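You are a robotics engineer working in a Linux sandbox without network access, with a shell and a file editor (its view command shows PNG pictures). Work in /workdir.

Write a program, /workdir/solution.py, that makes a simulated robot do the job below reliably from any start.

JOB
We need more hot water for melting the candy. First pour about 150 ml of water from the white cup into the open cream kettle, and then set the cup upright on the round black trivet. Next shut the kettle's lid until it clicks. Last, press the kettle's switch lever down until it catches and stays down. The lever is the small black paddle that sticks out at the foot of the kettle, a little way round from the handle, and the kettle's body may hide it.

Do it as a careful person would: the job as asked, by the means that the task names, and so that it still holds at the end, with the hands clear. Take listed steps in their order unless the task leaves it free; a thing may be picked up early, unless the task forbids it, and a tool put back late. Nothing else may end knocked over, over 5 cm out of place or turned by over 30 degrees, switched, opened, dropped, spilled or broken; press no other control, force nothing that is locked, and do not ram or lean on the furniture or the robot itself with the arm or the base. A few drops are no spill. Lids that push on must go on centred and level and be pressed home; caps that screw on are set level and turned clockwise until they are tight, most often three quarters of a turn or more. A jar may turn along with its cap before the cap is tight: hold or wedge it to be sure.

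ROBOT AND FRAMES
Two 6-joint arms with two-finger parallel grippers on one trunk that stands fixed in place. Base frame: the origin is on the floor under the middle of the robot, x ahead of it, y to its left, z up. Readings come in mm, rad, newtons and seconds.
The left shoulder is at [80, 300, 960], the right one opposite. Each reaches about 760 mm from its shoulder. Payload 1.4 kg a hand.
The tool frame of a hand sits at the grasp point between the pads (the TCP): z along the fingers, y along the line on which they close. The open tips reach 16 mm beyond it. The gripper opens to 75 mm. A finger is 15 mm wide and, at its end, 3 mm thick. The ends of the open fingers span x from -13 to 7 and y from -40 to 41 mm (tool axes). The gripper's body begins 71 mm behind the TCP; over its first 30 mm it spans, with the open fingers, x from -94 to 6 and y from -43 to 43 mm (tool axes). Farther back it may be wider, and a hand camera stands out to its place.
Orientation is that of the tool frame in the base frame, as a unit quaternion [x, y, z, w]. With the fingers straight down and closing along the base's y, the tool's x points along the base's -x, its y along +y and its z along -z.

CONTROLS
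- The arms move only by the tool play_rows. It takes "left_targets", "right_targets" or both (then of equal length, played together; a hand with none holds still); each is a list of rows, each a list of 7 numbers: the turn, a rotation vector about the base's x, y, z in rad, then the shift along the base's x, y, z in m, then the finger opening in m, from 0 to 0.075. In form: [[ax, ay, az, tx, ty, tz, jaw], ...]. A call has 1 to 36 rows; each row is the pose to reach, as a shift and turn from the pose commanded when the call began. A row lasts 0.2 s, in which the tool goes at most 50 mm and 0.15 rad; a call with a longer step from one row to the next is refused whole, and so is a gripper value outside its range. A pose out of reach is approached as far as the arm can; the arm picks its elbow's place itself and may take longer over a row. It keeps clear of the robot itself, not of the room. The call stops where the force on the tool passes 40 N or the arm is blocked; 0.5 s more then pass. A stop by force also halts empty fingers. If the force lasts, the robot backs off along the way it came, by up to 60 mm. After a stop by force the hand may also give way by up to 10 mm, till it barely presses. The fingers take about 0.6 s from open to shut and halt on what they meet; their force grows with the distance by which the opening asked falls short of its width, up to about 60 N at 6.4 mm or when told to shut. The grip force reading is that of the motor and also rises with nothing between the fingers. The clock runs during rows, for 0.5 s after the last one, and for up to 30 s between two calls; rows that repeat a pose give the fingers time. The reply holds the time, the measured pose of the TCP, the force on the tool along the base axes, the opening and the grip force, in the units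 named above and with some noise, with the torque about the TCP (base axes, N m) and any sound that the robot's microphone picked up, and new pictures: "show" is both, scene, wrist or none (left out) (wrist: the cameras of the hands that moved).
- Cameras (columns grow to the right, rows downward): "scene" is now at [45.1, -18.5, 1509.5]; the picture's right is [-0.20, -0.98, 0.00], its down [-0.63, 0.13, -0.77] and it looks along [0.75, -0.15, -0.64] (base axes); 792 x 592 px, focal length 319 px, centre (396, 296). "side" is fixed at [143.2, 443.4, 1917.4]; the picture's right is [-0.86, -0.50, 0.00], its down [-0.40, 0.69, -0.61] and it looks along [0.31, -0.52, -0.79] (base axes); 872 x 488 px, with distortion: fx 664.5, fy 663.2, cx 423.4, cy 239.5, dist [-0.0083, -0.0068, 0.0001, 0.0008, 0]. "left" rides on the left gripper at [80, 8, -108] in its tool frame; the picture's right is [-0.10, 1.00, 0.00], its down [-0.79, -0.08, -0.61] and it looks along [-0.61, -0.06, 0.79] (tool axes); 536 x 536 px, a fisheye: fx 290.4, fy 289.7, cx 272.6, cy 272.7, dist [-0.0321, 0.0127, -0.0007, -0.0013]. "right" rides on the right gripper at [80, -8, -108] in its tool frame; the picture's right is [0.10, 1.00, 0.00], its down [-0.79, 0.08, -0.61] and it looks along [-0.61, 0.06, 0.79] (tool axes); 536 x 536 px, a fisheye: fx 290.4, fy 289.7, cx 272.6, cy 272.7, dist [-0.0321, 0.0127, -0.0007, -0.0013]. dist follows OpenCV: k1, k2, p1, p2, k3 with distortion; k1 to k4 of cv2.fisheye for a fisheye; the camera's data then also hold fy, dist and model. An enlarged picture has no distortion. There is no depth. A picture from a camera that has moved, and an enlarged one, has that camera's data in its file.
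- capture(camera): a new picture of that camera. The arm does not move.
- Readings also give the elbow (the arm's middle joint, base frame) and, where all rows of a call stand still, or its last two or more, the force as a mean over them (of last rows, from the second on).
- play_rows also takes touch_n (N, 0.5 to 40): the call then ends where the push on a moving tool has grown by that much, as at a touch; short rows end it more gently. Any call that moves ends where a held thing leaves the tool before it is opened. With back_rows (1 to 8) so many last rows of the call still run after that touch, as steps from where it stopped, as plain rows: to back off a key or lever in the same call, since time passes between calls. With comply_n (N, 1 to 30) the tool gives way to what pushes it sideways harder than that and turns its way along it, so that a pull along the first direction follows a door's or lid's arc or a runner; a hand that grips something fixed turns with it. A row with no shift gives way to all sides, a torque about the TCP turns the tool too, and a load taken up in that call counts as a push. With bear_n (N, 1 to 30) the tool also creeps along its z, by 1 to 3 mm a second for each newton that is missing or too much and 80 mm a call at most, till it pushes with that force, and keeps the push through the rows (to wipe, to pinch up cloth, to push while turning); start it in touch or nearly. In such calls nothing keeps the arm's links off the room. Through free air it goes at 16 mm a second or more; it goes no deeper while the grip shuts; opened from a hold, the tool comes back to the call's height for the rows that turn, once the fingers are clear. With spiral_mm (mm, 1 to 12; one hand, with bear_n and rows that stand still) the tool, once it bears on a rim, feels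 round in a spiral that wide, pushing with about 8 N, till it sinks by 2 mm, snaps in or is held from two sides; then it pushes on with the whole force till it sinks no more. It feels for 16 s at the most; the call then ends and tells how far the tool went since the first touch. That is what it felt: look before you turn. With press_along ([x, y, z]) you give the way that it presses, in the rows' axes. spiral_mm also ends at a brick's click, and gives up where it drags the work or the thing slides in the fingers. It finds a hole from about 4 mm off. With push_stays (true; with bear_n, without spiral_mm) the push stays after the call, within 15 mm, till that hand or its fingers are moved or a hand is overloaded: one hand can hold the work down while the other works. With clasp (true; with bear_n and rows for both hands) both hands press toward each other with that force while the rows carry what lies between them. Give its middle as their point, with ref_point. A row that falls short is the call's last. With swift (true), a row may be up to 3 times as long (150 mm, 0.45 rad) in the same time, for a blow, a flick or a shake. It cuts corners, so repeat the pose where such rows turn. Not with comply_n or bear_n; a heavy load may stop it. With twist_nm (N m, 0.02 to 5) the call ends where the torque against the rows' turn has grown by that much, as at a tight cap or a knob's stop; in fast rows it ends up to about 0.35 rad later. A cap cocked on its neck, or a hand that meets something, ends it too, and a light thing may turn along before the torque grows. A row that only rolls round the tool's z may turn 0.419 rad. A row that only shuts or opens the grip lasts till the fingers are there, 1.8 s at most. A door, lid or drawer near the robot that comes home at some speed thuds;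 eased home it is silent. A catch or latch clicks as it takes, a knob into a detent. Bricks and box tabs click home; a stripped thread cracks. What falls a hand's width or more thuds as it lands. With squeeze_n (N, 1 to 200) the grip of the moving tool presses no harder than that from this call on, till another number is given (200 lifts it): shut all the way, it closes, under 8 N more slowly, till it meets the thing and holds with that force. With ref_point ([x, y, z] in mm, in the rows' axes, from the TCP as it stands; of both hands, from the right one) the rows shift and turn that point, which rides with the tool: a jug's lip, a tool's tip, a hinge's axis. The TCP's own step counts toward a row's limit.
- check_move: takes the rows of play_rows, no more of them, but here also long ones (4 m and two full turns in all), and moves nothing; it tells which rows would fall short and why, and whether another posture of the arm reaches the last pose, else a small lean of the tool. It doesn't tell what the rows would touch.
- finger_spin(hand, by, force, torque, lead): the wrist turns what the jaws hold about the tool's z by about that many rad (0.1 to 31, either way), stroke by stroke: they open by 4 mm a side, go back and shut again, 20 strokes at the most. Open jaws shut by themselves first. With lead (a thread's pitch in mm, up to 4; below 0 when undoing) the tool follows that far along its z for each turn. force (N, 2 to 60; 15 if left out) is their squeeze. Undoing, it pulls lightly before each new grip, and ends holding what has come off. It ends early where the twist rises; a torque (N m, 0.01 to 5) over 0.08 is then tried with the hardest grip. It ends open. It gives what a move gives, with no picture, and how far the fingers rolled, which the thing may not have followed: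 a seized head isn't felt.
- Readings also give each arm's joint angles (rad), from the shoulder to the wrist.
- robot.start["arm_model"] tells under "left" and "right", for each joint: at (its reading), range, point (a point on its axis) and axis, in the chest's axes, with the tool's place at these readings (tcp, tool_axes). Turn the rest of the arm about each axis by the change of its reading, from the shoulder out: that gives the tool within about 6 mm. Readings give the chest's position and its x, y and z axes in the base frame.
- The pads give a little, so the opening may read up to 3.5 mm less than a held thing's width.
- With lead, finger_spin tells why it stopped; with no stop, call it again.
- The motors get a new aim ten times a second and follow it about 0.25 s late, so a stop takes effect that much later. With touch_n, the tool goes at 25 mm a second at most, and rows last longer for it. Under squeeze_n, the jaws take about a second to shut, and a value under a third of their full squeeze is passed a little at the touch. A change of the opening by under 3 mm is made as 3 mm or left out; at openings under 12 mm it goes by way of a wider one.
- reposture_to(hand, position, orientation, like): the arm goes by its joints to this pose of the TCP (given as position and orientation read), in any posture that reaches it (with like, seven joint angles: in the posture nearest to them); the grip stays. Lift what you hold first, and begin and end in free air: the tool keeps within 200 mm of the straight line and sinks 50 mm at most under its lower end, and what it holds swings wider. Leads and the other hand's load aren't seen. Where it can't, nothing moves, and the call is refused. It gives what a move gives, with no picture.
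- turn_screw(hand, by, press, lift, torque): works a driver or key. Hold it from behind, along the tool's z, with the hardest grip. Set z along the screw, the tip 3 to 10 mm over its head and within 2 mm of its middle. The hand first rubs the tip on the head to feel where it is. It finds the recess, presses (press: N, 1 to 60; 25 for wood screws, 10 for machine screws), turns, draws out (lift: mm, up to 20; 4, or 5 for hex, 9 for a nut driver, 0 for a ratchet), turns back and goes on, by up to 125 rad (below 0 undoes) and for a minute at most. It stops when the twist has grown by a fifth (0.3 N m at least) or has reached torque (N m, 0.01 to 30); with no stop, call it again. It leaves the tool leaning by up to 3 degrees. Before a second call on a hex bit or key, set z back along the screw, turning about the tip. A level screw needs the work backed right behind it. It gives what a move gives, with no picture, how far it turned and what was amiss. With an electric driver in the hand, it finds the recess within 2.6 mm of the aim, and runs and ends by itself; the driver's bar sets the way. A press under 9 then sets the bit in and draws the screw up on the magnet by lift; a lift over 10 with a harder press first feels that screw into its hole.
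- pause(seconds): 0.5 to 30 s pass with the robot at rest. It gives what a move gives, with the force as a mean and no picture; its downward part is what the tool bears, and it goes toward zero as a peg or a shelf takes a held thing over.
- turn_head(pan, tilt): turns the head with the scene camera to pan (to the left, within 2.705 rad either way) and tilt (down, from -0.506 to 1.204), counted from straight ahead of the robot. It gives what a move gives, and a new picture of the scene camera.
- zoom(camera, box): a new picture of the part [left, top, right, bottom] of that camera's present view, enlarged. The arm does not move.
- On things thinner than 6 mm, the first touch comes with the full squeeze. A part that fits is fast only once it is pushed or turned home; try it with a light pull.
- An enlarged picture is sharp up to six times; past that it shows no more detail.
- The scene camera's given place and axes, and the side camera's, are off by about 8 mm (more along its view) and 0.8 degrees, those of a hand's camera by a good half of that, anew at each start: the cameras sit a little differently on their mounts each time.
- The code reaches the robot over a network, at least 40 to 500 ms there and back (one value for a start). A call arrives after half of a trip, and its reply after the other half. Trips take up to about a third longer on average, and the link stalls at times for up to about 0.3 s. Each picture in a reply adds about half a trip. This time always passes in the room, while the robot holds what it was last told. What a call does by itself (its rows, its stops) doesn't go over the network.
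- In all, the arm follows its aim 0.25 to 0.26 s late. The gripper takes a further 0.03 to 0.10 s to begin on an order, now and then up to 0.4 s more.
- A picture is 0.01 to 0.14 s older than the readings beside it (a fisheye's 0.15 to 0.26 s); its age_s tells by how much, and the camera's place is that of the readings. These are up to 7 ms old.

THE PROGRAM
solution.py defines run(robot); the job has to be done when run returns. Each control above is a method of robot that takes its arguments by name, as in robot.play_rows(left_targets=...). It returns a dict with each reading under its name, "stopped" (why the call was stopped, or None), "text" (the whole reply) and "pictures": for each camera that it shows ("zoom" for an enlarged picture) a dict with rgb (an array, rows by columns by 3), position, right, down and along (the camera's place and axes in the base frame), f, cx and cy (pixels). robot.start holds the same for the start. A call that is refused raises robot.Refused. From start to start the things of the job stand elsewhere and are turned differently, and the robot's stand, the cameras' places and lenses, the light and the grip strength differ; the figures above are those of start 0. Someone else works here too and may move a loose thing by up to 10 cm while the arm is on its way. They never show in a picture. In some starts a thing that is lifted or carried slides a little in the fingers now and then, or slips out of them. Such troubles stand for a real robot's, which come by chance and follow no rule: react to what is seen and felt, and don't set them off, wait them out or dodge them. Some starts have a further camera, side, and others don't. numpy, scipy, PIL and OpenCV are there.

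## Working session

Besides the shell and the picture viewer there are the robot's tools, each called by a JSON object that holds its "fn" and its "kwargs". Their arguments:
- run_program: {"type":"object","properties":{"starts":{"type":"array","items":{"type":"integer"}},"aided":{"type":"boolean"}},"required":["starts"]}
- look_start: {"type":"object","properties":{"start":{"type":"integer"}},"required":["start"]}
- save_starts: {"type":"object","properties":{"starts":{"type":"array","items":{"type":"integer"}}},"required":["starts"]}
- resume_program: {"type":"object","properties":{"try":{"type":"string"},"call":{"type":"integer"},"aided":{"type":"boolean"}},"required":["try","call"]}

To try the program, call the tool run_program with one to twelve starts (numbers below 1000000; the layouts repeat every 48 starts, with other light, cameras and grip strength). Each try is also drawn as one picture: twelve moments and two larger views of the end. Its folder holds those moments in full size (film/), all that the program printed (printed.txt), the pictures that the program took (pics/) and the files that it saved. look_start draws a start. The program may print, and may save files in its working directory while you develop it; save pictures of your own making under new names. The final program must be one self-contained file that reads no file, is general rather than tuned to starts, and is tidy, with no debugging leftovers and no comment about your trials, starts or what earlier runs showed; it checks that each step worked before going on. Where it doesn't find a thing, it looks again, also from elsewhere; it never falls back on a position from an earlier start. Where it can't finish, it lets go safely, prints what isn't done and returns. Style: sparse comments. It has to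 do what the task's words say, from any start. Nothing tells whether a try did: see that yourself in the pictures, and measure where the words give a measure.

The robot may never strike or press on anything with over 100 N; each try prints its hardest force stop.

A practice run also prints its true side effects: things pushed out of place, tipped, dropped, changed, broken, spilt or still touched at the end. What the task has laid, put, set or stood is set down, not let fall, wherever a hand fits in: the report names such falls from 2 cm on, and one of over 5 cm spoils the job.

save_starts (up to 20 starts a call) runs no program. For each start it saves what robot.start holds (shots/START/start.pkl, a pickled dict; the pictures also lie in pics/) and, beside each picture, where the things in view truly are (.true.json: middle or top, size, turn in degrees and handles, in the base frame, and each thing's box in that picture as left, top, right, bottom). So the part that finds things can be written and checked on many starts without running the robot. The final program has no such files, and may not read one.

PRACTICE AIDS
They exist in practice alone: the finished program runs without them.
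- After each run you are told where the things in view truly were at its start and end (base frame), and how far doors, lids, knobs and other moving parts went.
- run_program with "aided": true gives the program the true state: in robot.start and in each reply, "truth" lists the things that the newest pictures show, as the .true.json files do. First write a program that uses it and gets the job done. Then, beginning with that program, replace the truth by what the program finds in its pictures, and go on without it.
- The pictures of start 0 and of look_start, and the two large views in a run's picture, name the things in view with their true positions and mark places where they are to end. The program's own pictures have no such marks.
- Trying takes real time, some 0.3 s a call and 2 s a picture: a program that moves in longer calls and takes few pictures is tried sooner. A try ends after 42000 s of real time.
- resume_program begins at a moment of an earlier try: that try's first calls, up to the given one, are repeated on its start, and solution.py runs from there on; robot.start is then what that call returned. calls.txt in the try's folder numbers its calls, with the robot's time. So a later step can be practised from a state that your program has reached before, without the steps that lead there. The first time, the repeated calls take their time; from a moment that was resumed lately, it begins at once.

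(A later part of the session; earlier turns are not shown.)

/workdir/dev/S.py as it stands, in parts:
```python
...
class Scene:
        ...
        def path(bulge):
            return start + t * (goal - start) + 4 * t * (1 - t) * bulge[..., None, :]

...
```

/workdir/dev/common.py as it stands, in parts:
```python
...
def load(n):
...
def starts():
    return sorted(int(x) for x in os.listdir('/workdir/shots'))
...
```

```bash
cd /workdir; cat src/c_world.py src/d_plan.py
```

```text
# ---------------------------------------------------------------- shapes

COUNTER = 910.0
CUP_HEIGHT, CUP_BORE, CUP_RADIUS = 95.0, 39.8, 43.5
KETTLE_TOP, KETTLE_MOUTH = 212.0, 55.0
HINGE, LID_OPEN = np.array([61.7, 0, 215]), 82.0
HANDLE = np.array([[60, 0, 195], [110, 0, 195], [129, 0, 175], [129, 0, 80], [115, 0, 62], [75, 0, 62.0]])
CUP_SHELL = np.array([heading(a) * r + z * UP for a in range(0, 360, 30)
                      for z, r in ((0, 44), (-24, 44), (-48, 44), (-71, 41), (-94, 36))])


def hand_balls(hand, jaw):
    """The hand as balls (x, y, z, radius) in the tool frame; the first four are the fingers' ends."""
    finger = [(2, 2, 10, 5), (0, 4, -3, 8), (-3, 7, -18, 11), (-18, 9, -28, 11), (-6, 11, -36, 13),
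              (-8, 14, -55, 16), (-35, 14, -55, 16)]
    balls = [(x, s * (y + jaw / 2), z, r) for x, y, z, r in finger for s in (1, -1)]
    balls += [(x, y, -84, 19) for x in (-12, -44, -76) for y in (-30, 0, 30)]
    balls += [(-44, 0, z, 31) for z in (-120, -145, -168)] + [(-80, 0, -116, 22)]
    balls += [(x, y * SIDE[hand], z, r) for x, y, z, r in ((86, 8, -117, 19), (55, 6, -122, 9), (25, 4, -126, 9))]
    return np.array(balls, float)


def arm_balls(hand, q, jaw):
    balls = hand_balls(hand, jaw)
    _, elbow, cuff, wrist = links(hand, q)
    along = [elbow + (cuff - elbow) * t for t in np.linspace(0, 1, 6)] + [(cuff + wrist) / 2]
    return (np.concatenate([placed(*tool_pose(hand, q), balls[:, :3]), np.stack(along, -2)], -2),
            np.r_[balls[:, 3], np.full(7, 42)])


def hidden(eye, points, centres, radii):
    """Which points lie behind one of the balls as seen from the eye."""
    rays, balls = points - eye, centres - eye
    along = unit(rays) @ np.swapaxes(balls, -1, -2)
    inside = ((balls**2).sum(-1) - radii**2)[..., None, :] < along**2
    return (inside & (along > 0) & (along < norm(rays)[..., None] + radii)).any(-1)


def segment_gap(points, a, b):
    t = np.clip((points - a) @ (b - a) / ((b - a) @ (b - a)), 0, 1)
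    return norm(points - a - t[..., None] * (b - a))


def corner_gap(a, b):
    return np.hypot(np.maximum(a, 0), np.maximum(b, 0)) + np.minimum(np.maximum(a, b), 0)


class Kettle:
    """Its frame stands on the counter, with x toward the handle."""

    def __init__(self, foot, yaw, lid=LID_OPEN):
        self.foot, self.yaw, self.lid = np.array(foot, float), float(yaw), lid
        self.axes = turn(UP, self.yaw)
        self.mouth = self.foot + KETTLE_TOP * UP

    def at(self, points):
        return self.foot + np.asarray(points) @ self.axes.T

    def on_lid(self, points, angle):
        return self.at(HINGE + np.asarray(points) @ turn(LEFT, angle).T)

    def gap(self, points, lid=None):
        p = (points - self.foot) @ self.axes
        r, z = norm(p[..., :2]), p[..., 2]
        on_lid = (p - HINGE) @ turn(LEFT, self.lid if lid is None else lid)
        disc = np.maximum(np.hypot(on_lid[..., 0] + HINGE[0], on_lid[..., 1]) - 60, -108 - on_lid[..., 0])
        gaps = [corner_gap(r - np.interp(z, [25, KETTLE_TOP], [78, 60]), z - KETTLE_TOP - 1),
                corner_gap(r - 90, z - 23),
                segment_gap(p, np.array([-55, 0, 195]), np.array([-68, 0, 203])) - 11,
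                corner_gap(disc, abs(on_lid[..., 2] - 1) - 6),
                norm(on_lid - [-74, 0, 19]) - 12]
        return np.min(gaps + [segment_gap(p, a, b) - 12 for a, b in zip(HANDLE, HANDLE[1:])], axis=0)


# ---------------------------------------------------------------- planning

def excess(v):
    return np.maximum(v, 0)


def minimise(cost, low, high, count=900, rounds=22):
    """Evolutionary search within a box; `cost` rates many candidates at once."""
    rng = np.random.default_rng(0)
    low, high = np.array(low, float), np.array(high, float)
    x = rng.uniform(low, high, (count, len(low)))
    c = cost(x)
    for k in range(rounds):
        keep = np.argsort(c)[:30]
        x, c = x[keep], c[keep]
        a, b, base = (x[rng.integers(n, size=120)] for n in (30, 30, max(4, 30 - 2 * k)))
        new = base + 0.6 * (a - b) + rng.normal(size=base.shape) * (high - low) * 0.05 * 0.85**k
        new = np.clip(new, low, high)
        x, c = np.vstack([x, new]), np.r_[c, cost(new)]
    return x[c.argmin()], c.min()


def strain(q, span):
    """Zero for an easy posture, 100 and more for one that the arm cannot take."""
    return 0.02 * excess(span - 480)**2 + 25 * excess(span - 508) + 1200 * excess(0.2 - joint_room(q))


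def crowding(gap, wanted):
    return 100 * (excess(wanted - gap) / wanted)**2


class Scene:
    """What stands on the counter, as far as it is known."""

    def __init__(self):
        self.kettle = self.cup = self.trivet = None

    def gap(self, points, lid=None):
        gaps = [points[..., 2] - COUNTER - 6, self.kettle.gap(points, lid)]
        for top, radius in ((self.cup, 45), (self.trivet, 90)):
            if top is not None:
                gaps.append(corner_gap(norm(points[..., :2] - top[:2]) - radius, points[..., 2] - top[2]))
        return np.min(gaps, axis=0)

    def arm_gaps(self, hand, q, jaw=0, lid=None):
        centres, radii = arm_balls(hand, q, jaw)
        return self.gap(centres, lid) - radii

    def route(self, hand, start, goal, jaw=0, hold=None):
        """Joint path that keeps clear of things and keeps a held cup from tilting further."""
        def rate(q):
            gap, tilt = self.arm_gaps(hand, q, jaw).min(-1), np.zeros(q.shape[:-1])
            if hold:
                rim, axes = hold.cup_pose(*tool_pose(hand, q))
                gap = np.minimum(gap, self.gap(placed(rim, axes, CUP_SHELL)).min(-1))
                tilt = tilt_of(axes)
            return gap, tilt

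        def path(bulge):
            return start + t * (goal - start) + 4 * t * (1 - t) * bulge[..., None, :]

        def cost(bulge):
            q = path(bulge)
            gap, tilt = rate(q)
            return (3 * excess(wanted - gap) + 6 * excess(tilt - steepest) + 1000 * excess(-joint_room(q))
                    + 1000 * excess(min(0.5, start[2], goal[2]) - q[..., 2])).max(-1) + 8 * norm(bulge)

        t = np.linspace(0, 1, 21)[:, None]
        ends, tilts = rate(np.array([start, goal]))
        wanted = np.interp(t[:, 0], [0, 0.3, 0.7, 1], np.minimum([ends[0], 45, 45, ends[1]], 45))
        steepest = max(tilts.max(), 20)
        bulge = np.zeros(6)
        if cost(bulge) > 3:
            bulge, worst = minimise(cost, [-0.6] * 6, [0.6] * 6, count=120, rounds=6)
            if worst > 70:
                raise Trouble(f"no free way for the {hand} arm")
        return path(bulge)[1:]


def fingertip(jaw, finger):
    return np.stack([0 * jaw + 2, finger * (jaw / 2 + 2), 0 * jaw + 7], -1)


def pointing(hand, target, angles, tip):
    axes = tool_axes(*np.moveaxis(angles, -1, 0))
    return joints_for(hand, target - axes @ tip, axes)


def yielding(hand, q, tip, force):
    """Cost of how far the joints give under a downward push, and of their running out of range."""
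    lever = jacobian(hand, q, tip)[..., 2]
    aim = q - lever * force / STIFFNESS
    return (lever**2 / STIFFNESS).sum(-1) + 100 * excess(0.05 - joint_room(aim))


def plan_sweep(scene, hand):
    """Joint path on which the shut fingertips tip the lid over, beside its knob."""
    kettle, tip = scene.kettle, fingertip(0.0, 0)
    angles = np.array([LID_OPEN + 28, LID_OPEN, 65, 48, 30])
    near = 27 * np.sign((shoulder(hand) - kettle.foot) @ kettle.axes[:, 1])
    spots = np.array([kettle.on_lid([-70, near, 13], a) for a in angles])

    def cost(x):
        q, span = pointing(hand, spots, x[:, None], tip)
        gaps = np.min([scene.arm_gaps(hand, q[:, k], lid=min(a, LID_OPEN)) for k, a in enumerate(angles)], axis=0)
        return strain(q, span).max(-1) + crowding(gaps[:, 10:].min(-1), 25) + 0.1 * abs(x[:, 2])

    ahead = bearing(kettle.foot - shoulder(hand))
    x, worst = minimise(cost, [ahead - 60, 0, -90], [ahead + 60, 70, 90], 300, 6)
    return worst, hand, pointing(hand, spots, x, tip)[0]


def plan_press(scene, hand, spot, jaw, finger, heights, rolls):
    """Orientation in which a fingertip (or both, with finger 0) can come down on a spot."""
    tip = fingertip(jaw, finger)
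    spots = spot + np.array(heights)[:, None] * UP
    touching = [(1 - finger) // 2 + k for k in (0, 2)] if finger else range(10)

    def cost(x):
        q, span = pointing(hand, spots, x[:, None], tip)
        gap = np.delete(scene.arm_gaps(hand, q, jaw), touching, -1).min((1, 2))
        return (strain(q, span).max(-1) + crowding(gap, 28) + yielding(hand, q[:, -1], tip, 30)
                + 0.05 * abs(x[:, 2]) + 2 * excess(28 - x[:, 1]))

    ahead = bearing(spot - shoulder(hand))
    x, worst = minimise(cost, [ahead - 80, 10, -rolls], [ahead + 80, 85, rolls], 500, 10)
    return worst, hand, jaw, tip, x


def plan_hover(scene, hand, spot, jaw, tip, angles, height):
    """Offset from a spot to a free place above it, from which the hand can move in straight."""
    offsets = np.array([(x, y, height) for x in range(-60, 61, 10) for y in range(-60, 61, 10)], float)
    q, span = pointing(hand, spot + offsets, angles, tip)
    cost = strain(q, span) + crowding(scene.arm_gaps(hand, q, jaw).min(-1), 55) + 0.1 * norm(offsets)
    return offsets[cost.argmin()]


class Hold:
    """How the cup, too wide for the jaws, sits in a pinch on its wall.

    The cup's frame lies in the middle of its rim, with x toward the pinch.
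    """

    def __init__(self, slant, sense, sunk=42.0):
        self.slant, self.sense = slant, sense
        tool = tool_axes(90.0 * sense, slant)
        chord = max(sunk * np.cos(np.radians(slant)) + 9 * np.sin(np.radians(slant)), 30)
        wall = (np.sqrt(CUP_BORE**2 - chord**2 / 4) + CUP_RADIUS) / 2
        self.axes = tool.T
        self.origin = np.array([7, 0, 19 - sunk]) - self.axes @ [wall, -sense * chord / 2, 0]

    def drooped(self):
        """The same hold once the cup hangs in it."""
        hold = copy.copy(self)
        hold.axes = self.axes @ turn(LEFT, -6.0)
        hold.origin = self.origin + (self.axes - hold.axes) @ [CUP_BORE, 0, -10]
        return hold

    def cup_pose(self, position, axes):
        return position + axes @ self.origin, axes @ self.axes

    def joints(self, hand, rim, cup_axes):
        tool = cup_axes @ self.axes.T
        return joints_for(hand, rim - tool @ self.origin, tool)


def plan_stand(scene, hand, hold, rim):
    """Cost and cup axes of the best side from which to pinch a cup that stands with its rim here."""
    axes = turn(UP, np.arange(0.0, 360, 5))
    q, span = hold.joints(hand, rim + np.array([0, 45])[:, None] * UP, axes[:, None])
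    around = copy.copy(scene)
    around.cup = None
    gap = around.arm_gaps(hand, q, 50).min((1, 2))
    cost = strain(q, span).max(-1) + crowding(gap, 45) + 10 * (q[:, 0, 4] - np.pi / 2)**2 + 5 * q[:, 0, 5]**2
    return cost.min(), axes[cost.argmin()]


class Pour:
    """The cup's way over the kettle, as a function of its tilt."""

    def __init__(self, scene, hand, hold, first, last, eye):
        self.scene, self.hand, self.hold, self.eye = scene, hand, hold, eye
        self.knots = np.array([first - 18, first - 4, (first + last) / 2, last + 4])
        self.home = bearing(eye - scene.kettle.foot)
        twist = bearing(scene.kettle.foot - shoulder(hand)) - 90 * hold.sense
        low = [self.home - 70, twist - 70, -30, -45, -60, -60, -28, -28, -28, -28, 30, 20, 20, 20]
        high = [self.home + 70, twist + 70, 30, 45, 60, 60, 28, 28, 28, 28, 115, 90, 70, 60]
        self.shape, self.cost = minimise(self.rate, low, high, 400, 30)

    def cup_pose(self, tilt, shape=None):
        x = self.shape if shape is None else shape
        mix = np.stack([np.interp(tilt, self.knots, one) for one in np.eye(4)], -1)
        late = mix @ [0, 0, 0.5, 1]
        toward, twist = (x[..., None, k] + late * x[..., None, k + 2] for k in (0, 1))
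        shift = mix[:, :1] * x[..., None, 4:6] + np.c_[1 - late, late] @ x[..., 6:10].reshape(x.shape[:-1] + (2, 2))
        lip = self.scene.kettle.mouth + np.concatenate([shift, mix @ x[..., 10:, None]], -1)
        lean = turn(heading(toward + 90), tilt + 0 * toward)
        return lip - (lean @ heading(toward)[..., None])[..., 0] * 42, lean @ turn(UP, twist), lip, toward

    def joints(self, tilt):
        return self.hold.joints(self.hand, *self.cup_pose(np.atleast_1d(tilt))[:2])[0]

    def rate(self, x):
        kettle = self.scene.kettle
        tilts = np.interp([0, 1, 1.5, 2, 3], range(4), self.knots)
        rim, axes, lip, toward = self.cup_pose(tilts, x)
        q, span = self.hold.joints(self.hand, rim, axes)
        centres, radii = arm_balls(self.hand, q, 8)
        hand_gap = (kettle.gap(centres) - radii).min((1, 2))
        cup_gap = kettle.gap(placed(rim, axes, CUP_SHELL)).min((1, 2))
        over = (lip - kettle.mouth)[:, 1:]
        landing = over + heading(toward[:, 1:]) * 1.8 * np.sqrt(over[..., 2:])
        off = np.maximum(norm(over[..., :2]), norm(landing[..., :2])).max(-1)
        sights = placed(rim[:, [0, 3]], axes[:, [0, 3]], heading(np.arange(0.0, 360, 30)) * CUP_BORE)
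        unseen = hidden(self.eye, sights, centres[:, [0, 3], 10:], radii[10:]).mean((1, 2))
        return (strain(q, span).max(-1) + crowding(hand_gap, 30) + crowding(cup_gap, 26) + 0.025 * off**2
                + 0.25 * over[..., 2].mean(-1) + 60 * unseen**2 + 0.004 * ((toward - self.home)**2).mean(-1)
                + 0.06 * norm(x[:, 2:6]))
```

```bash
cd /workdir; cat src/x_rig.py src/x4.py; cat dev/common.py dev/sh.py
```

```text
import pickle
np.set_printoptions(precision=1, suppress=True, linewidth=170)
def project(c,X):
    d=np.asarray(X,float)-c['position']
    x,y,z=d@c['right'],d@c['down'],d@c['along']
    return np.stack([c['cx']+c['f']*x/z,c['cy']+c.get('fy',c['f'])*y/z],-1)
class Rig:
    def __init__(s, robot):
        s.robot=robot; s.state=dict(robot.start); s.cams=dict(robot.start['pictures']); s.log=[]
        s.truth={t['name']:t for t in robot.start.get('truth',[])}
    def call(s,name,**kw):
        r=getattr(s.robot,name)(**kw); s.state.update(r); s.cams.update(r.get('pictures',{}))
        s.truth.update({t['name']:t for t in r.get('truth') or []})
        s.log.append(dict({k:v for k,v in s.state.items() if k not in('pictures','arm_model')},call=name))
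        if r.get('stopped') or 'out of reach' in r['text']: print('!!',r.get('stopped'),len(s.log))
        return r
    def zoom(s,cam,X,half):
        c=s.cams[cam]; u,v=project(c,X); H,W=c['rgb'].shape[:2]
        h=max(half*c['f']/((X-c['position'])@c['along']),H/12); w=h*W/H
        u=np.clip(u,w,W-w); v=np.clip(v,h,H-h)
        return s.call('zoom',camera=cam,box=[int(u-w),int(v-h),int(u+w),int(v+h)])['pictures']['zoom']
def pinchc(al,L,s):
    a=np.radians(al); R=tool_axes(90.*s,al)
    chord=L*np.cos(a)+9*np.sin(a); r=(np.sqrt(39.8**2-chord**2/4)+43.5)/2
    return np.array([r,-s*chord/2,0])-R@[7,0,12-L],R
REST=np.array([-0.75,-0.3,1.75,1.15,np.pi/2,0])
def run(robot):
    g=Rig(robot); arms={h:Arm(g,h) for h in SIDE}; arm=arms['right']; h='right'; shots=[]
    sc=Scene(); K=g.truth['kettle']['centre']; sc.kettle=k=Kettle([K[0]+11,K[1]-30,910],110); eye=np.array(g.cams['scene']['position'])
    T=lambda n,z:np.array([*g.truth[n]['centre'][:2],z])
    sc.cup=T('white cup',1005); sc.trivet=T('trivet',928)
    def shot(tag,cam='scene',X=None,half=0):
        p=g.call('capture',camera=cam)['pictures'][cam] if X is None else g.zoom(cam,X,half)
        shots.append((tag,dict(p,rgb=cv2.imencode('.png',p['rgb'])[1]),dict(g.truth),arm.pose,(hold.origin,hold.axes) if hold else None))
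    def say(tag,want=None):
        a,A=arm.pose; r=g.state; t=g.truth['white cup']
        ex=[l for l in r['text'].split('\n') if 'heard' in l or 'leant' in l]
        if tag in('lift','set','on') or 'press' in tag: print(tag,'' if want is None else a-tool_pose(arm.hand,want)[0],'o',arm.opening,*(('tilt',t['tilt'],np.round((np.array(t['centre'])-a)@A)) if arm.hand=='right' else (g.truth['kettle lid']['now'],g.truth.get('kettle switch',{}).get('now'),np.array(g.truth['kettle']['centre'])-K)),*ex)
    hold=None
    for a in arms.values():
        p,R=a.pose
        a.follow(([joints_for(a.hand,p+[-35,0,115],tool_axes(0.,70.))[0]] if p[2]<950 else [])+[REST])
    shot('all'); shot('kettle',X=k.foot+UP*150,half=190); shot('cup',X=sc.cup-UP*30,half=70)
    for sl in(35.,30.,25.,20.):
        hold=Hold(sl,1); P=Pour(sc,h,hold.drooped(),46,71,eye)
        if P.cost<70: break
    print('slant',sl,int(P.cost))
    for i in range(3):
        c=sc.cup; _,C=plan_stand(sc,h,hold,c); at=lambda d:hold.joints(h,c+d,C)[0]
        arm.follow(sc.route(h,arm.q,at(UP*90),50),jaw=50,rest=1); shot('above','right'); sc.cup=T('white cup',1005)
        if norm(sc.cup-c)<5: break
        print('cup moved',sc.cup-c)
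    arm.follow([at(UP*30)]); arm.follow([at(UP*0)],speed=50); arm.grip(0,6); say('shut')
    sc.cup=None; arm.force_at=hold.origin-hold.axes[:,2]*55
    arm.follow([at(UP*35)],force=-4.7*UP,lead=4,speed=50); say('lift'); shot('lift','right')
    if arm.opening<3: pickle.dump(shots,open('shots.pkl','wb')); return
    nominal=hold; hold=P.hold
    q0=P.joints(P.knots[0])[0]; arm.follow(sc.route(h,arm.q,q0,8,hold),speed=100,spin=15); say('show',q0); shot('show',X=hold.cup_pose(*arm.pose)[0]-UP*30,half=100)
    def update():
        a,A=arm.pose; rim,ax=hold.cup_pose(a,A); t=g.truth['white cup']
        ax2=turn(np.cross(UP,ax[:,2]),t['tilt']-tilt_of(ax))@ax; rim2=np.array(t['centre'])+47.5*ax2[:,2]
        0 and print('   upd',rim2-rim,'%.1f'%(t['tilt']-tilt_of(ax))); hold.axes=A.T@ax2; hold.origin=A.T@(rim2-a)
    update(); last=P.knots[0]
    for th,W in((38,4.7),(66+int(K[1]+c[0])%7,3.3),(55,3.2),(45,3.2),(30,3.2)):
        qs=P.joints(np.linspace(last,th,5)); arm.follow(qs[1:],spin=16 if th>last else 18,speed=60,force=-W*UP,rest=8 if th>60 else 0); last=th
        say('t%d'%th,qs[-1]); shot('t%d'%th,X=hold.cup_pose(*arm.pose)[0]-UP*20,half=90); update()
    c=T('trivet',928+95); hold.origin,hold.axes=nominal.drooped().origin,nominal.drooped().axes
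    w,C=plan_stand(sc,h,hold,c)
    arm.follow(sc.route(h,arm.q,at(UP*35),8,hold),speed=100,spin=18); say('over %.0f'%w); shot('over',X=c-UP*70,half=170)
    c2=T('trivet',928+95)
    if norm(c2-c)>5: print('trivet moved',c2-c); c=c2
    arm.follow([at(UP*15)],speed=60); arm.follow([at(UP*-4)],speed=25,free=False); say('low',at(0)); arm.follow([at(UP*-4)],force=0*UP,lead=5,free=False); say('set',at(0))
    arm.grip(14,4); arm.grip(40,3); say('open',at(0)); arm.follow([at(UP*50)],speed=60); sc.cup=c
    arm.follow(sc.route(h,arm.q,REST,40)); shot('placed',X=c-UP*30,half=90)
    arm=arms['left']; h='left'
    _,_,qs=plan_sweep(sc,h); arm.follow(sc.route(h,arm.q,qs[0]),jaw=0); arm.follow(qs,speed=50,free=False); say('swept'); k.lid=3.
    knob=k.on_lid([-74,0,9],3.); w,_,_,tip,x=plan_press(sc,h,knob,60.,0,[20,-5],1); tip=tip+[3,0,-6]; at=lambda d:pointing(h,knob+d,x,tip)[0]; arm.force_at=tip
    hv=plan_hover(sc,h,knob,60,tip,x,50); arm.follow(sc.route(h,arm.q,at(hv),60),jaw=60,rest=1); shot('knob','left'); arm.follow([at(UP*20),at(UP*0)],speed=40); arm.follow([at(UP*0)],force=UP*2.5,lead=3,free=False); say('touch',at(0)); shot('touch','left')
    arm.grip(0,5); say('grip',at(0)); q=arm.q
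    for F in(8,12,14,16,18,20,22,24):
        ok=arm.follow([q],force=UP*F,lead=3,free=False); ('click' in g.state['text']) and say('press%d'%F,q)
        if not ok or 'click' in g.state['text'] or norm(arm.pose[0]-tool_pose(h,q)[0])>30: break
    arm.follow([q],force=UP*2,lead=5,free=False); arm.grip(60); arm.follow([at(UP*20),at(hv)],force=UP*0,speed=60); say('up'); k.lid=0.
    paddle=k.at(heading(-60.)*116+[0,0,42]); w,_,_,tip,x=plan_press(sc,h,paddle,75.,-1,[35,5,-8],115); arm.force_at=tip; at=lambda d:pointing(h,paddle+d,x,tip)[0]
    arm.follow(sc.route(h,arm.q,REST,60)); shot('lid',X=k.foot+UP*150,half=190); q=at(plan_hover(sc,h,paddle,75,tip,x,70)); arm.follow(sc.route(h,arm.q,q,75),jaw=75,rest=1); shot('lever90','left')
    q=at(UP*35); arm.follow([q],speed=60,rest=1); shot('lever35','left')
    q=at(UP*3); arm.follow([q],speed=25,free=False); say('on',q); shot('leveron','left')
    for F in(3,6,10,14,18,22,26):
        arm.follow([q],force=UP*F,lead=3,free=False); ('click' in g.state['text']) and say('press%d'%F,q)
        if 'click' in g.state['text'] or arm.pose[0][2]<tool_pose(h,q)[0][2]-30: break
    arm.follow([q],force=UP*0,lead=4,free=False)
    q=at(UP*35); arm.follow([q],speed=40); say('over',q); shot('leverdone','left')
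    pickle.dump(shots,open('shots.pkl','wb'))
import pickle, json, glob, os, numpy as np
def load(n):
    s=pickle.load(open(f'/workdir/shots/{n}/start.pkl','rb'))
    T={}
    for f in sorted(glob.glob(f'/workdir/shots/{n}/pics/*.true.json')):
        cam=os.path.basename(f).split('_')[1].split('.')[0]
        for t in json.load(open(f))['things']:
            d=T.setdefault(t['name'],dict(t,boxes={}))
            if 'box' in t: d['boxes'][cam]=t['box']
    return s,T
def starts():
    return sorted(int(x) for x in os.listdir('/workdir/shots'))
import cv2
def pic(f):
    c=json.load(open(f.replace('.png','.json')))
    c={k:(np.array(v) if isinstance(v,list) else v) for k,v in c.items()}
    c['rgb']=cv2.imread(f)[...,::-1].copy(); return c
import sys,pickle,cv2,numpy as np
# sh.py cols width run:tag,tag ...
cols,w=int(sys.argv[1]),int(sys.argv[2]); ims=[]
for a in sys.argv[3:]:
    run,tags=a.split(':'); S=pickle.load(open(f'/workdir/runs/{run}/shots.pkl','rb'))
    for t in tags.split(','):
        for s in S:
            if s[0]==t:
                im=cv2.imdecode(s[1]['rgb'],1)[...,::-1]; f=min(w/im.shape[1],w*.8/im.shape[0]); im=cv2.resize(im,None,fx=f,fy=f,interpolation=cv2.INTER_AREA)
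                o=np.zeros((int(w*.8)+1,w+1,3),np.uint8); o[:im.shape[0],:im.shape[1]]=im; cv2.putText(o,run[4:]+' '+t,(4,14),0,.45,(0,255,255),1); ims.append(o)
while len(ims)%cols: ims.append(ims[0]*0)
cv2.imwrite('/workdir/v/a.png',np.vstack([np.hstack(ims[i:i+cols]) for i in range(0,len(ims),cols)]))
```

```bash
cd /workdir; cat dev/vis0.py dev/t1.py; sed -n 1,60p dev/lib0.py; python3 dev/sh.py 3 640 018_start1:all,kettle,cup 018_start13:all,kettle,cup
```

```text
from common import *; from lib0 import *
from scipy.optimize import least_squares
from scipy import ndimage as ndi
def sample(img,uv):
    sh=uv.shape[:-1]; m=uv.reshape(-1,2)
    if img.ndim==2: return ndi.map_coordinates(img,[m[:,1]-.5,m[:,0]-.5],order=1,mode='nearest').reshape(sh)
    return np.stack([sample(img[...,i],uv) for i in range(3)],-1)
def ring(c,r,n=90,R=np.eye(3),a=None):
    a=np.linspace(0,2*np.pi,n,endpoint=False) if a is None else a
    return np.asarray(c)+r*(np.cos(a)[:,None]*R[:,0]+np.sin(a)[:,None]*R[:,1])
def loggray(c,s=1.0): return cv2.GaussianBlur(np.log(c['rgb'].astype(np.float32).mean(2)+10),(0,0),s)
def edges(img,uv,nrm,reach,sign):
    t=np.arange(-reach,reach+.01,.5)
    v=sample(img,uv[:,None]+nrm[:,None]*t[None,:,None]); g=np.gradient(v,axis=1)*2
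    g=g*sign if sign else abs(g)
    i=np.clip(np.argmax(g*np.exp(-.5*(t/reach)**2),1),1,len(t)-2); k=np.arange(len(uv))
    a,b,c=g[k,i-1],g[k,i],g[k,i+1]; d=np.clip(.5*(a-c)/np.minimum(a-2*b+c,-1e-9),-1,1)
    return uv+nrm*(t[i]+d*.5)[:,None],b
def normals(uv,ctr):
    t=np.gradient(uv,axis=0); n=unit(np.stack([t[:,1],-t[:,0]],1))
    return n*np.sign(((uv-ctr)*n).sum())
def fit(c,img,f,x,reaches,sign):
    for reach in reaches:
        P,C=f(x); uv=project(c,P); n=normals(uv,project(c,C)); e,w=edges(img,uv,n,reach,sign)
        s=least_squares(lambda x:((project(c,f(x)[0])-e)*n).sum(1),x,loss='cauchy',f_scale=max(.5,reach/5)); x=s.x
    return x,np.median(abs(s.fun))
from vis0 import *
np.set_printoptions(precision=2,suppress=True,linewidth=170)
rows=[];res={}
for n in [1,2,3,8,10,15,27,32]:
  s,T=load(n); C=np.array(T['white cup']['centre']); C[2]=1005
  for k in (1,2):
    c=pic(f'/workdir/runs/005_start{n}/pics/00{k}_zoom.png'); im=loggray(c,1.2)
    g=np.mgrid[-40:41,-40:41].reshape(2,-1).T; O=C+np.c_[g,0*g[:,0]]
    d=sample(im,project(c,O[:,None]+ring([0,0,0],40,48)))-sample(im,project(c,O[:,None]+ring([0,0,0],36,48)))
    o=O[np.argmax(np.minimum(d,.12).mean(1))]
    x,e=fit(c,im,lambda x:(ring([x[0],x[1],1005],x[2]),[x[0],x[1],1005]),[o[0],o[1],38],[6,4,3],1)
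    o=np.array([x[0],x[1],1005]); v=o-c['position']; az=np.arctan2(v[1],v[0])
    def wl(y):
        a=az+np.linspace(-1,1,40)*0.85
        return ring(o-[0,0,y[0]],x[2]+0.5,a=a),o-[0,0,y[0]]
    y,e2=fit(c,im,wl,[33.],[25,10,4],1)
    print(n,k,x[:2]-C[:2],'r %.2f'%x[2],'res %.2f'%e,'water',y,'%.2f'%e2,'elev %.0f'%np.degrees(np.arctan2(-v[2],np.hypot(*v[:2]))))
    res[n,k]=(c,o,x[2])
    # polar view of the rim
    rr=np.arange(30,50,.25); pol=sample(c['rgb'].astype(np.float32),project(c,np.stack([ring(o,r*x[2]/38,a=az+np.linspace(-np.pi,np.pi,720)) for r in rr])))
    pol[::20,::6]=(255,0,0)
    rows.append(pol)
pickle.dump(res,open('/workdir/v/cups.pkl','wb'))
cv2.imwrite('/workdir/v/a.png',np.hstack([np.vstack(rows[::2]),np.vstack(rows[1::2])])[...,::-1])
import numpy as np, cv2, pickle
from scipy.spatial.transform import Rotation as Rot
UP=np.array([0,0,1.])
def unit(v): 
    v=np.asarray(v,float); return v/np.linalg.norm(v,axis=-1,keepdims=True)
def rot(axis,deg): return Rot.from_rotvec(unit(axis)*np.radians(deg)).as_matrix()
def heading(deg): return np.array([np.cos(np.radians(deg)),np.sin(np.radians(deg)),0.])
def tool_axes(head,dip,roll=0):
    """fingers point along heading `head`, dipped by `dip`; camera beneath at roll 0"""
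    R=np.array([[0,0,1],[0,1,0],[-1,0,0.]])
    return rot(UP,head)@rot([0,1,0],dip)@R@rot(UP,roll)
def project(c,X):
    d=np.asarray(X,float)-c['position']
    x,y,z=d@c['right'],d@c['down'],d@c['along']
    if c.get('model')=='fisheye':
        r=np.hypot(x,y); th=np.arctan2(r,z); k=c['dist']
        td=th*(1+k[0]*th**2+k[1]*th**4+k[2]*th**6+k[3]*th**8)/np.maximum(r,1e-9)
        return np.stack([c['cx']+c['f']*x*td,c['cy']+c['fy']*y*td],-1)
    x,y=x/z,y/z
    if c.get('model')=='radial':
        k=c['dist'];r2=x*x+y*y;g=1+k[0]*r2+k[1]*r2*r2
        x,y=x*g+2*k[2]*x*y+k[3]*(r2+2*x*x),y*g+k[2]*(r2+2*y*y)+2*k[3]*x*y
    return np.stack([c['cx']+c['f']*x,c['cy']+c.get('fy',c['f'])*y],-1)
class Rig:
    def __init__(s,robot):
        s.robot=robot; s.state=dict(robot.start); s.cams=dict(robot.start['pictures']); s.jaw={h:s.state.get(h+'_opening',75) for h in('left','right')}; s.log=[]
    def note(s,r):
        s.state.update(r); s.cams.update({k:v for k,v in r.get('pictures',{}).items()})
        s.log.append({k:v for k,v in r.items() if k!='pictures'}); return r
    def pose(s,h): return np.array(s.state[h+'_position'],float),Rot.from_quat(s.state[h+'_orientation']).as_matrix()
    def go(s,h,poses,jaw=None,step=30,turn=0.1,hold=0,**kw):
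        if jaw is not None: s.jaw[h]=jaw
        p,R=s.pose(h); path=[]; a,A=p,R
        for b,B in poses:
            w=Rot.from_matrix(B@A.T).as_rotvec(); n=max(1,int(np.ceil(max(np.linalg.norm(b-a)/step,np.linalg.norm(w)/turn))))
            path+=[(a+(b-a)*k/n,Rot.from_rotvec(w*k/n).as_matrix()@A) for k in range(1,n+1)]; a,A=np.array(b,float),B
        path+=[path[-1]]*hold
        while path:
            part,path=path[:36],path[36:]
            rows=[[*Rot.from_matrix(B@R.T).as_rotvec(),*((b-p)/1000),s.jaw[h]/1000] for b,B in part]
            r=s.note(s.robot.play_rows(**{h+'_targets':np.array(rows).tolist()},**kw)); p,R=part[-1]
            if r['stopped']: print('stopped',r['stopped']); break
        return r
    def err(s,h,p,R):
        a,A=s.pose(h); return np.round(a-p,1),np.round(np.degrees(Rot.from_matrix(A@R.T).as_rotvec()),1)
    def zoom(s,cam,X,half):
        c=s.cams[cam]; u,v=project(c,X); H,W=c['rgb'].shape[:2]
        h=max(half*c['f']/((X-c['position'])@c['along']),H/12); w=h*W/H
        u=np.clip(u,w,W-w); v=np.clip(v,h,H-h)
        r=s.robot.zoom(camera=cam,box=[int(u-w),int(v-h),int(u+w),int(v+h)])
        s.log.append(dict({k:v for k,v in s.state.items() if k!='pictures'},zoom=cam,truth=r.get('truth')))
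        if r.get('truth'): s.truth={t['name']:t for t in r['truth']}
        return r['pictures']['zoom']
    def save(s): pickle.dump(s.log,open('log.pkl','wb'))
```

View /workdir/v/a.png

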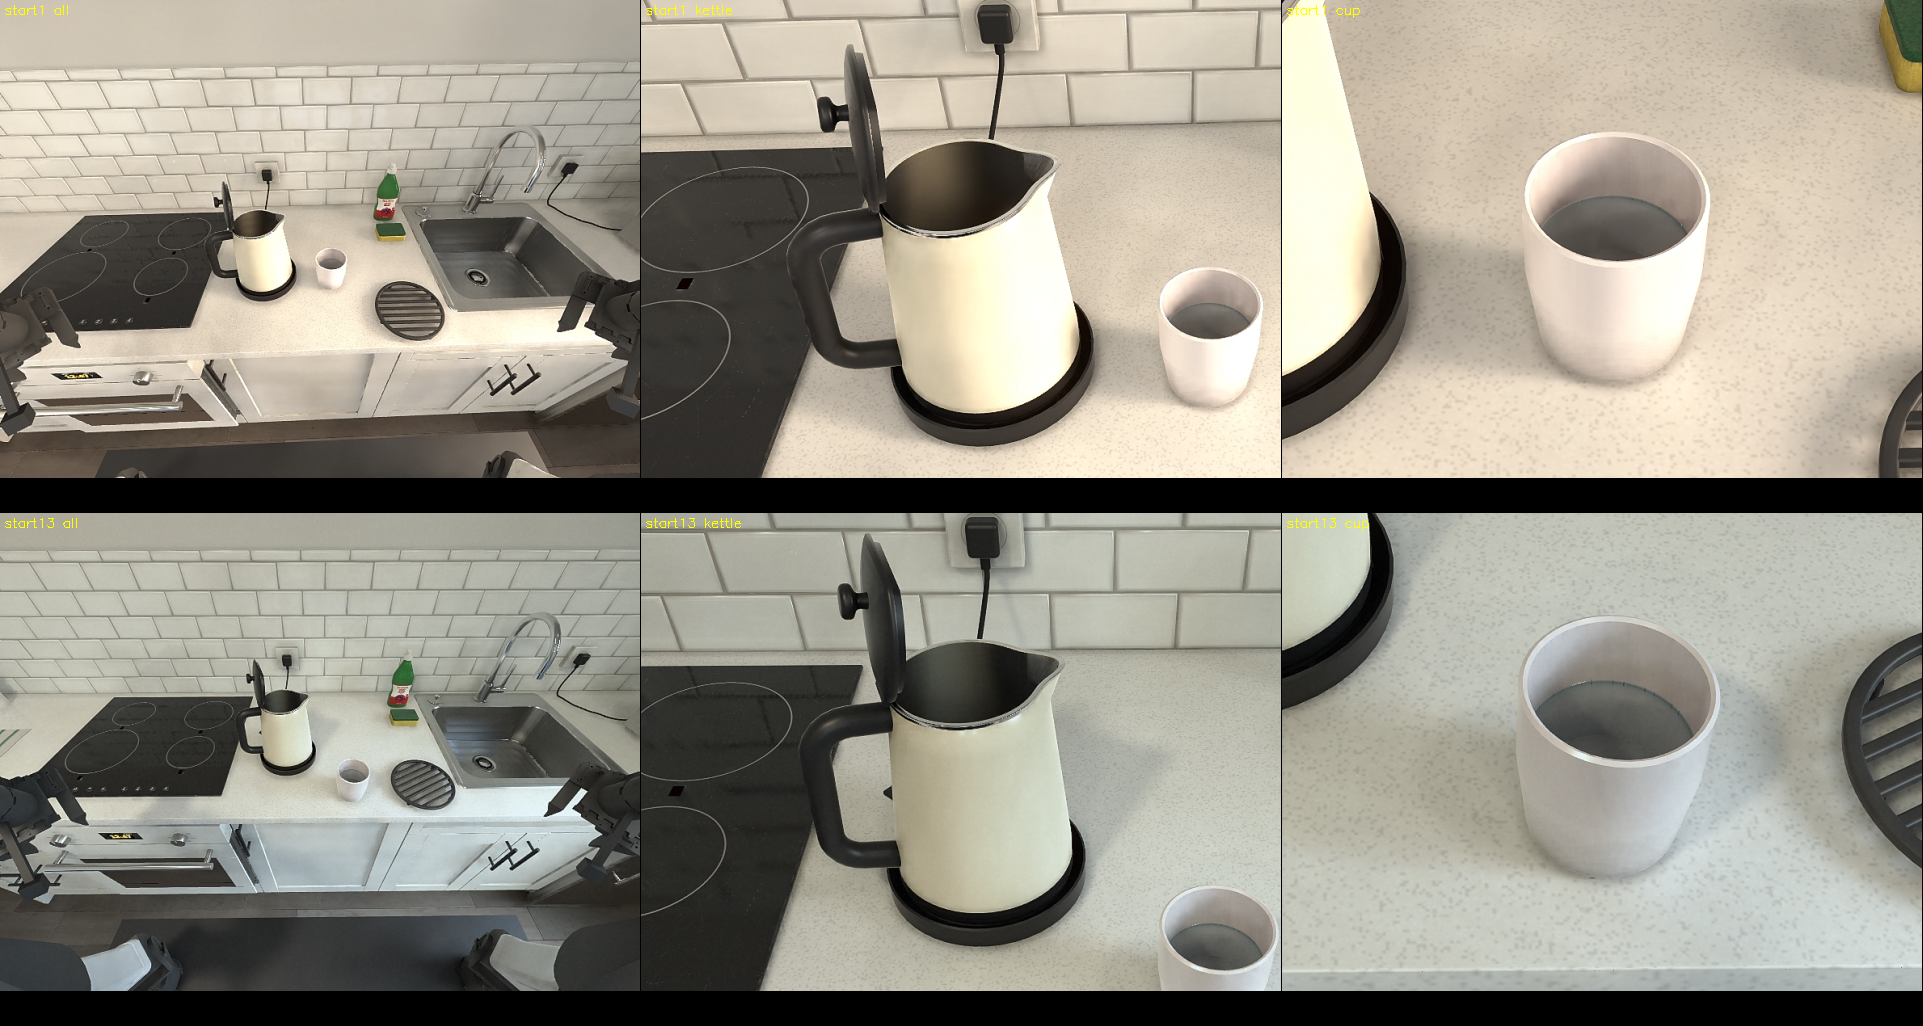

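```bash
cd /workdir; python3 dev/sh.py 4 480 018_start1:above,lift,show,t38,t66,t67,t68,t69,t70,t71,t72,t55,t45,t30,over,placed,knob,touch,lid,lever90,lever35,leveron; python3 - <<'E'
import sys; sys.path.insert(0,'dev')
from common import *
for n in starts():
    s,T=load(n); K=T['kettle']['centre']
    print(n,[K[0]+11,K[1]-30],T['white cup']['centre'][:2],T['trivet']['centre'][:2],'side' in s['pictures'], s['pictures']['scene']['f'], s['head pan, tilt'])
E
```

```text
0 [561.0, 50.0] [369.0, -110.0] [451.0, -326.0] True 319.4 [-0.199, 0.7]
1 [561.0, 150.0] [540.0, -43.0] [426.0, -246.0] True 317.6 [-0.028, 0.717]
2 [561.0, 150.0] [529.0, -54.0] [514.0, -225.0] True 319.3 [-0.098, 0.642]
3 [561.0, 50.0] [399.0, -149.0] [542.0, -342.0] True 348.4 [-0.187, 0.785]
4 [611.0, 100.0] [425.0, -117.0] [622.0, -289.0] True 355.5 [-0.12, 0.688]
5 [561.0, 50.0] [403.0, -141.0] [460.0, -335.0] True 393.9 [-0.133, 0.815]
6 [561.0, 150.0] [455.0, -34.0] [522.0, -259.0] True 404.6 [0.091, 0.754]
7 [561.0, 50.0] [391.0, -144.0] [576.0, -228.0] True 392.1 [-0.058, 0.771]
8 [611.0, 0.0] [417.0, -119.0] [566.0, -309.0] True 307.4 [-0.143, 0.792]
9 [561.0, 50.0] [379.0, -131.0] [550.0, -307.0] True 327.9 [-0.115, 0.784]
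10 [611.0, 200.0] [423.0, 59.0] [464.0, -171.0] True 352.7 [0.127, 0.735]
11 [611.0, 0.0] [418.0, -78.0] [615.0, -278.0] True 399.9 [-0.194, 0.724]
12 [611.0, 150.0] [464.0, -89.0] [478.0, -256.0] True 329.9 [-0.133, 0.621]
13 [611.0, 100.0] [460.0, -90.0] [481.0, -300.0] True 313.1 [-0.014, 0.784]
14 [611.0, 0.0] [422.0, -158.0] [502.0, -348.0] True 335.2 [-0.155, 0.778]
15 [611.0, 150.0] [427.0, -19.0] [472.0, -222.0] True 347.0 [-0.049, 0.728]
16 [561.0, 100.0] [457.0, -129.0] [537.0, -326.0] True 321.4 [0.009, 0.688]
17 [561.0, 150.0] [455.0, -39.0] [480.0, -237.0] True 356.3 [-0.017, 0.833]
18 [561.0, 150.0] [428.0, -72.0] [546.0, -268.0] True 341.4 [-0.017, 0.651]
19 [611.0, 100.0] [460.0, -90.0] [516.0, -297.0] True 295.9 [-0.134, 0.569]
20 [561.0, 50.0] [403.0, -148.0] [448.0, -308.0] True 320.6 [-0.094, 0.813]
21 [561.0, 50.0] [450.0, -156.0] [469.0, -333.0] True 335.9 [-0.126, 0.726]
22 [611.0, 100.0] [415.0, -125.0] [601.0, -281.0] True 358.2 [0.03, 0.681]
23 [611.0, 100.0] [430.0, -185.0] [626.0, -220.0] True 390.3 [-0.094, 0.766]
24 [611.0, 0.0] [420.0, -120.0] [618.0, -301.0] True 399.5 [-0.284, 0.724]
25 [561.0, 100.0] [425.0, -108.0] [528.0, -312.0] True 317.6 [-0.016, 0.705]
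26 [561.0, 100.0] [479.0, -89.0] [429.0, -276.0] True 314.2 [-0.063, 0.738]
27 [661.0, 50.0] [462.0, -26.0] [614.0, -344.0] True 311.8 [-0.028, 0.623]
28 [561.0, 50.0] [383.0, -187.0] [589.0, -284.0] True 403.1 [0.0, 0.784]
29 [611.0, 150.0] [441.0, -54.0] [631.0, -238.0] True 358.2 [0.152, 0.841]
30 [611.0, 100.0] [433.0, -67.0] [556.0, -295.0] True 393.0 [-0.035, 0.717]
31 [611.0, 100.0] [429.0, 27.0] [450.0, -282.0] True 342.6 [-0.204, 0.66]
32 [611.0, 100.0] [584.0, -101.0] [584.0, -307.0] True 306.8 [-0.012, 0.696]
33 [561.0, 150.0] [457.0, -79.0] [438.0, -284.0] True 316.8 [0.002, 0.688]
34 [561.0, 50.0] [375.0, -120.0] [578.0, -325.0] True 321.4 [-0.241, 0.707]
35 [561.0, 150.0] [422.0, -34.0] [426.0, -239.0] True 365.0 [0.019, 0.723]
```

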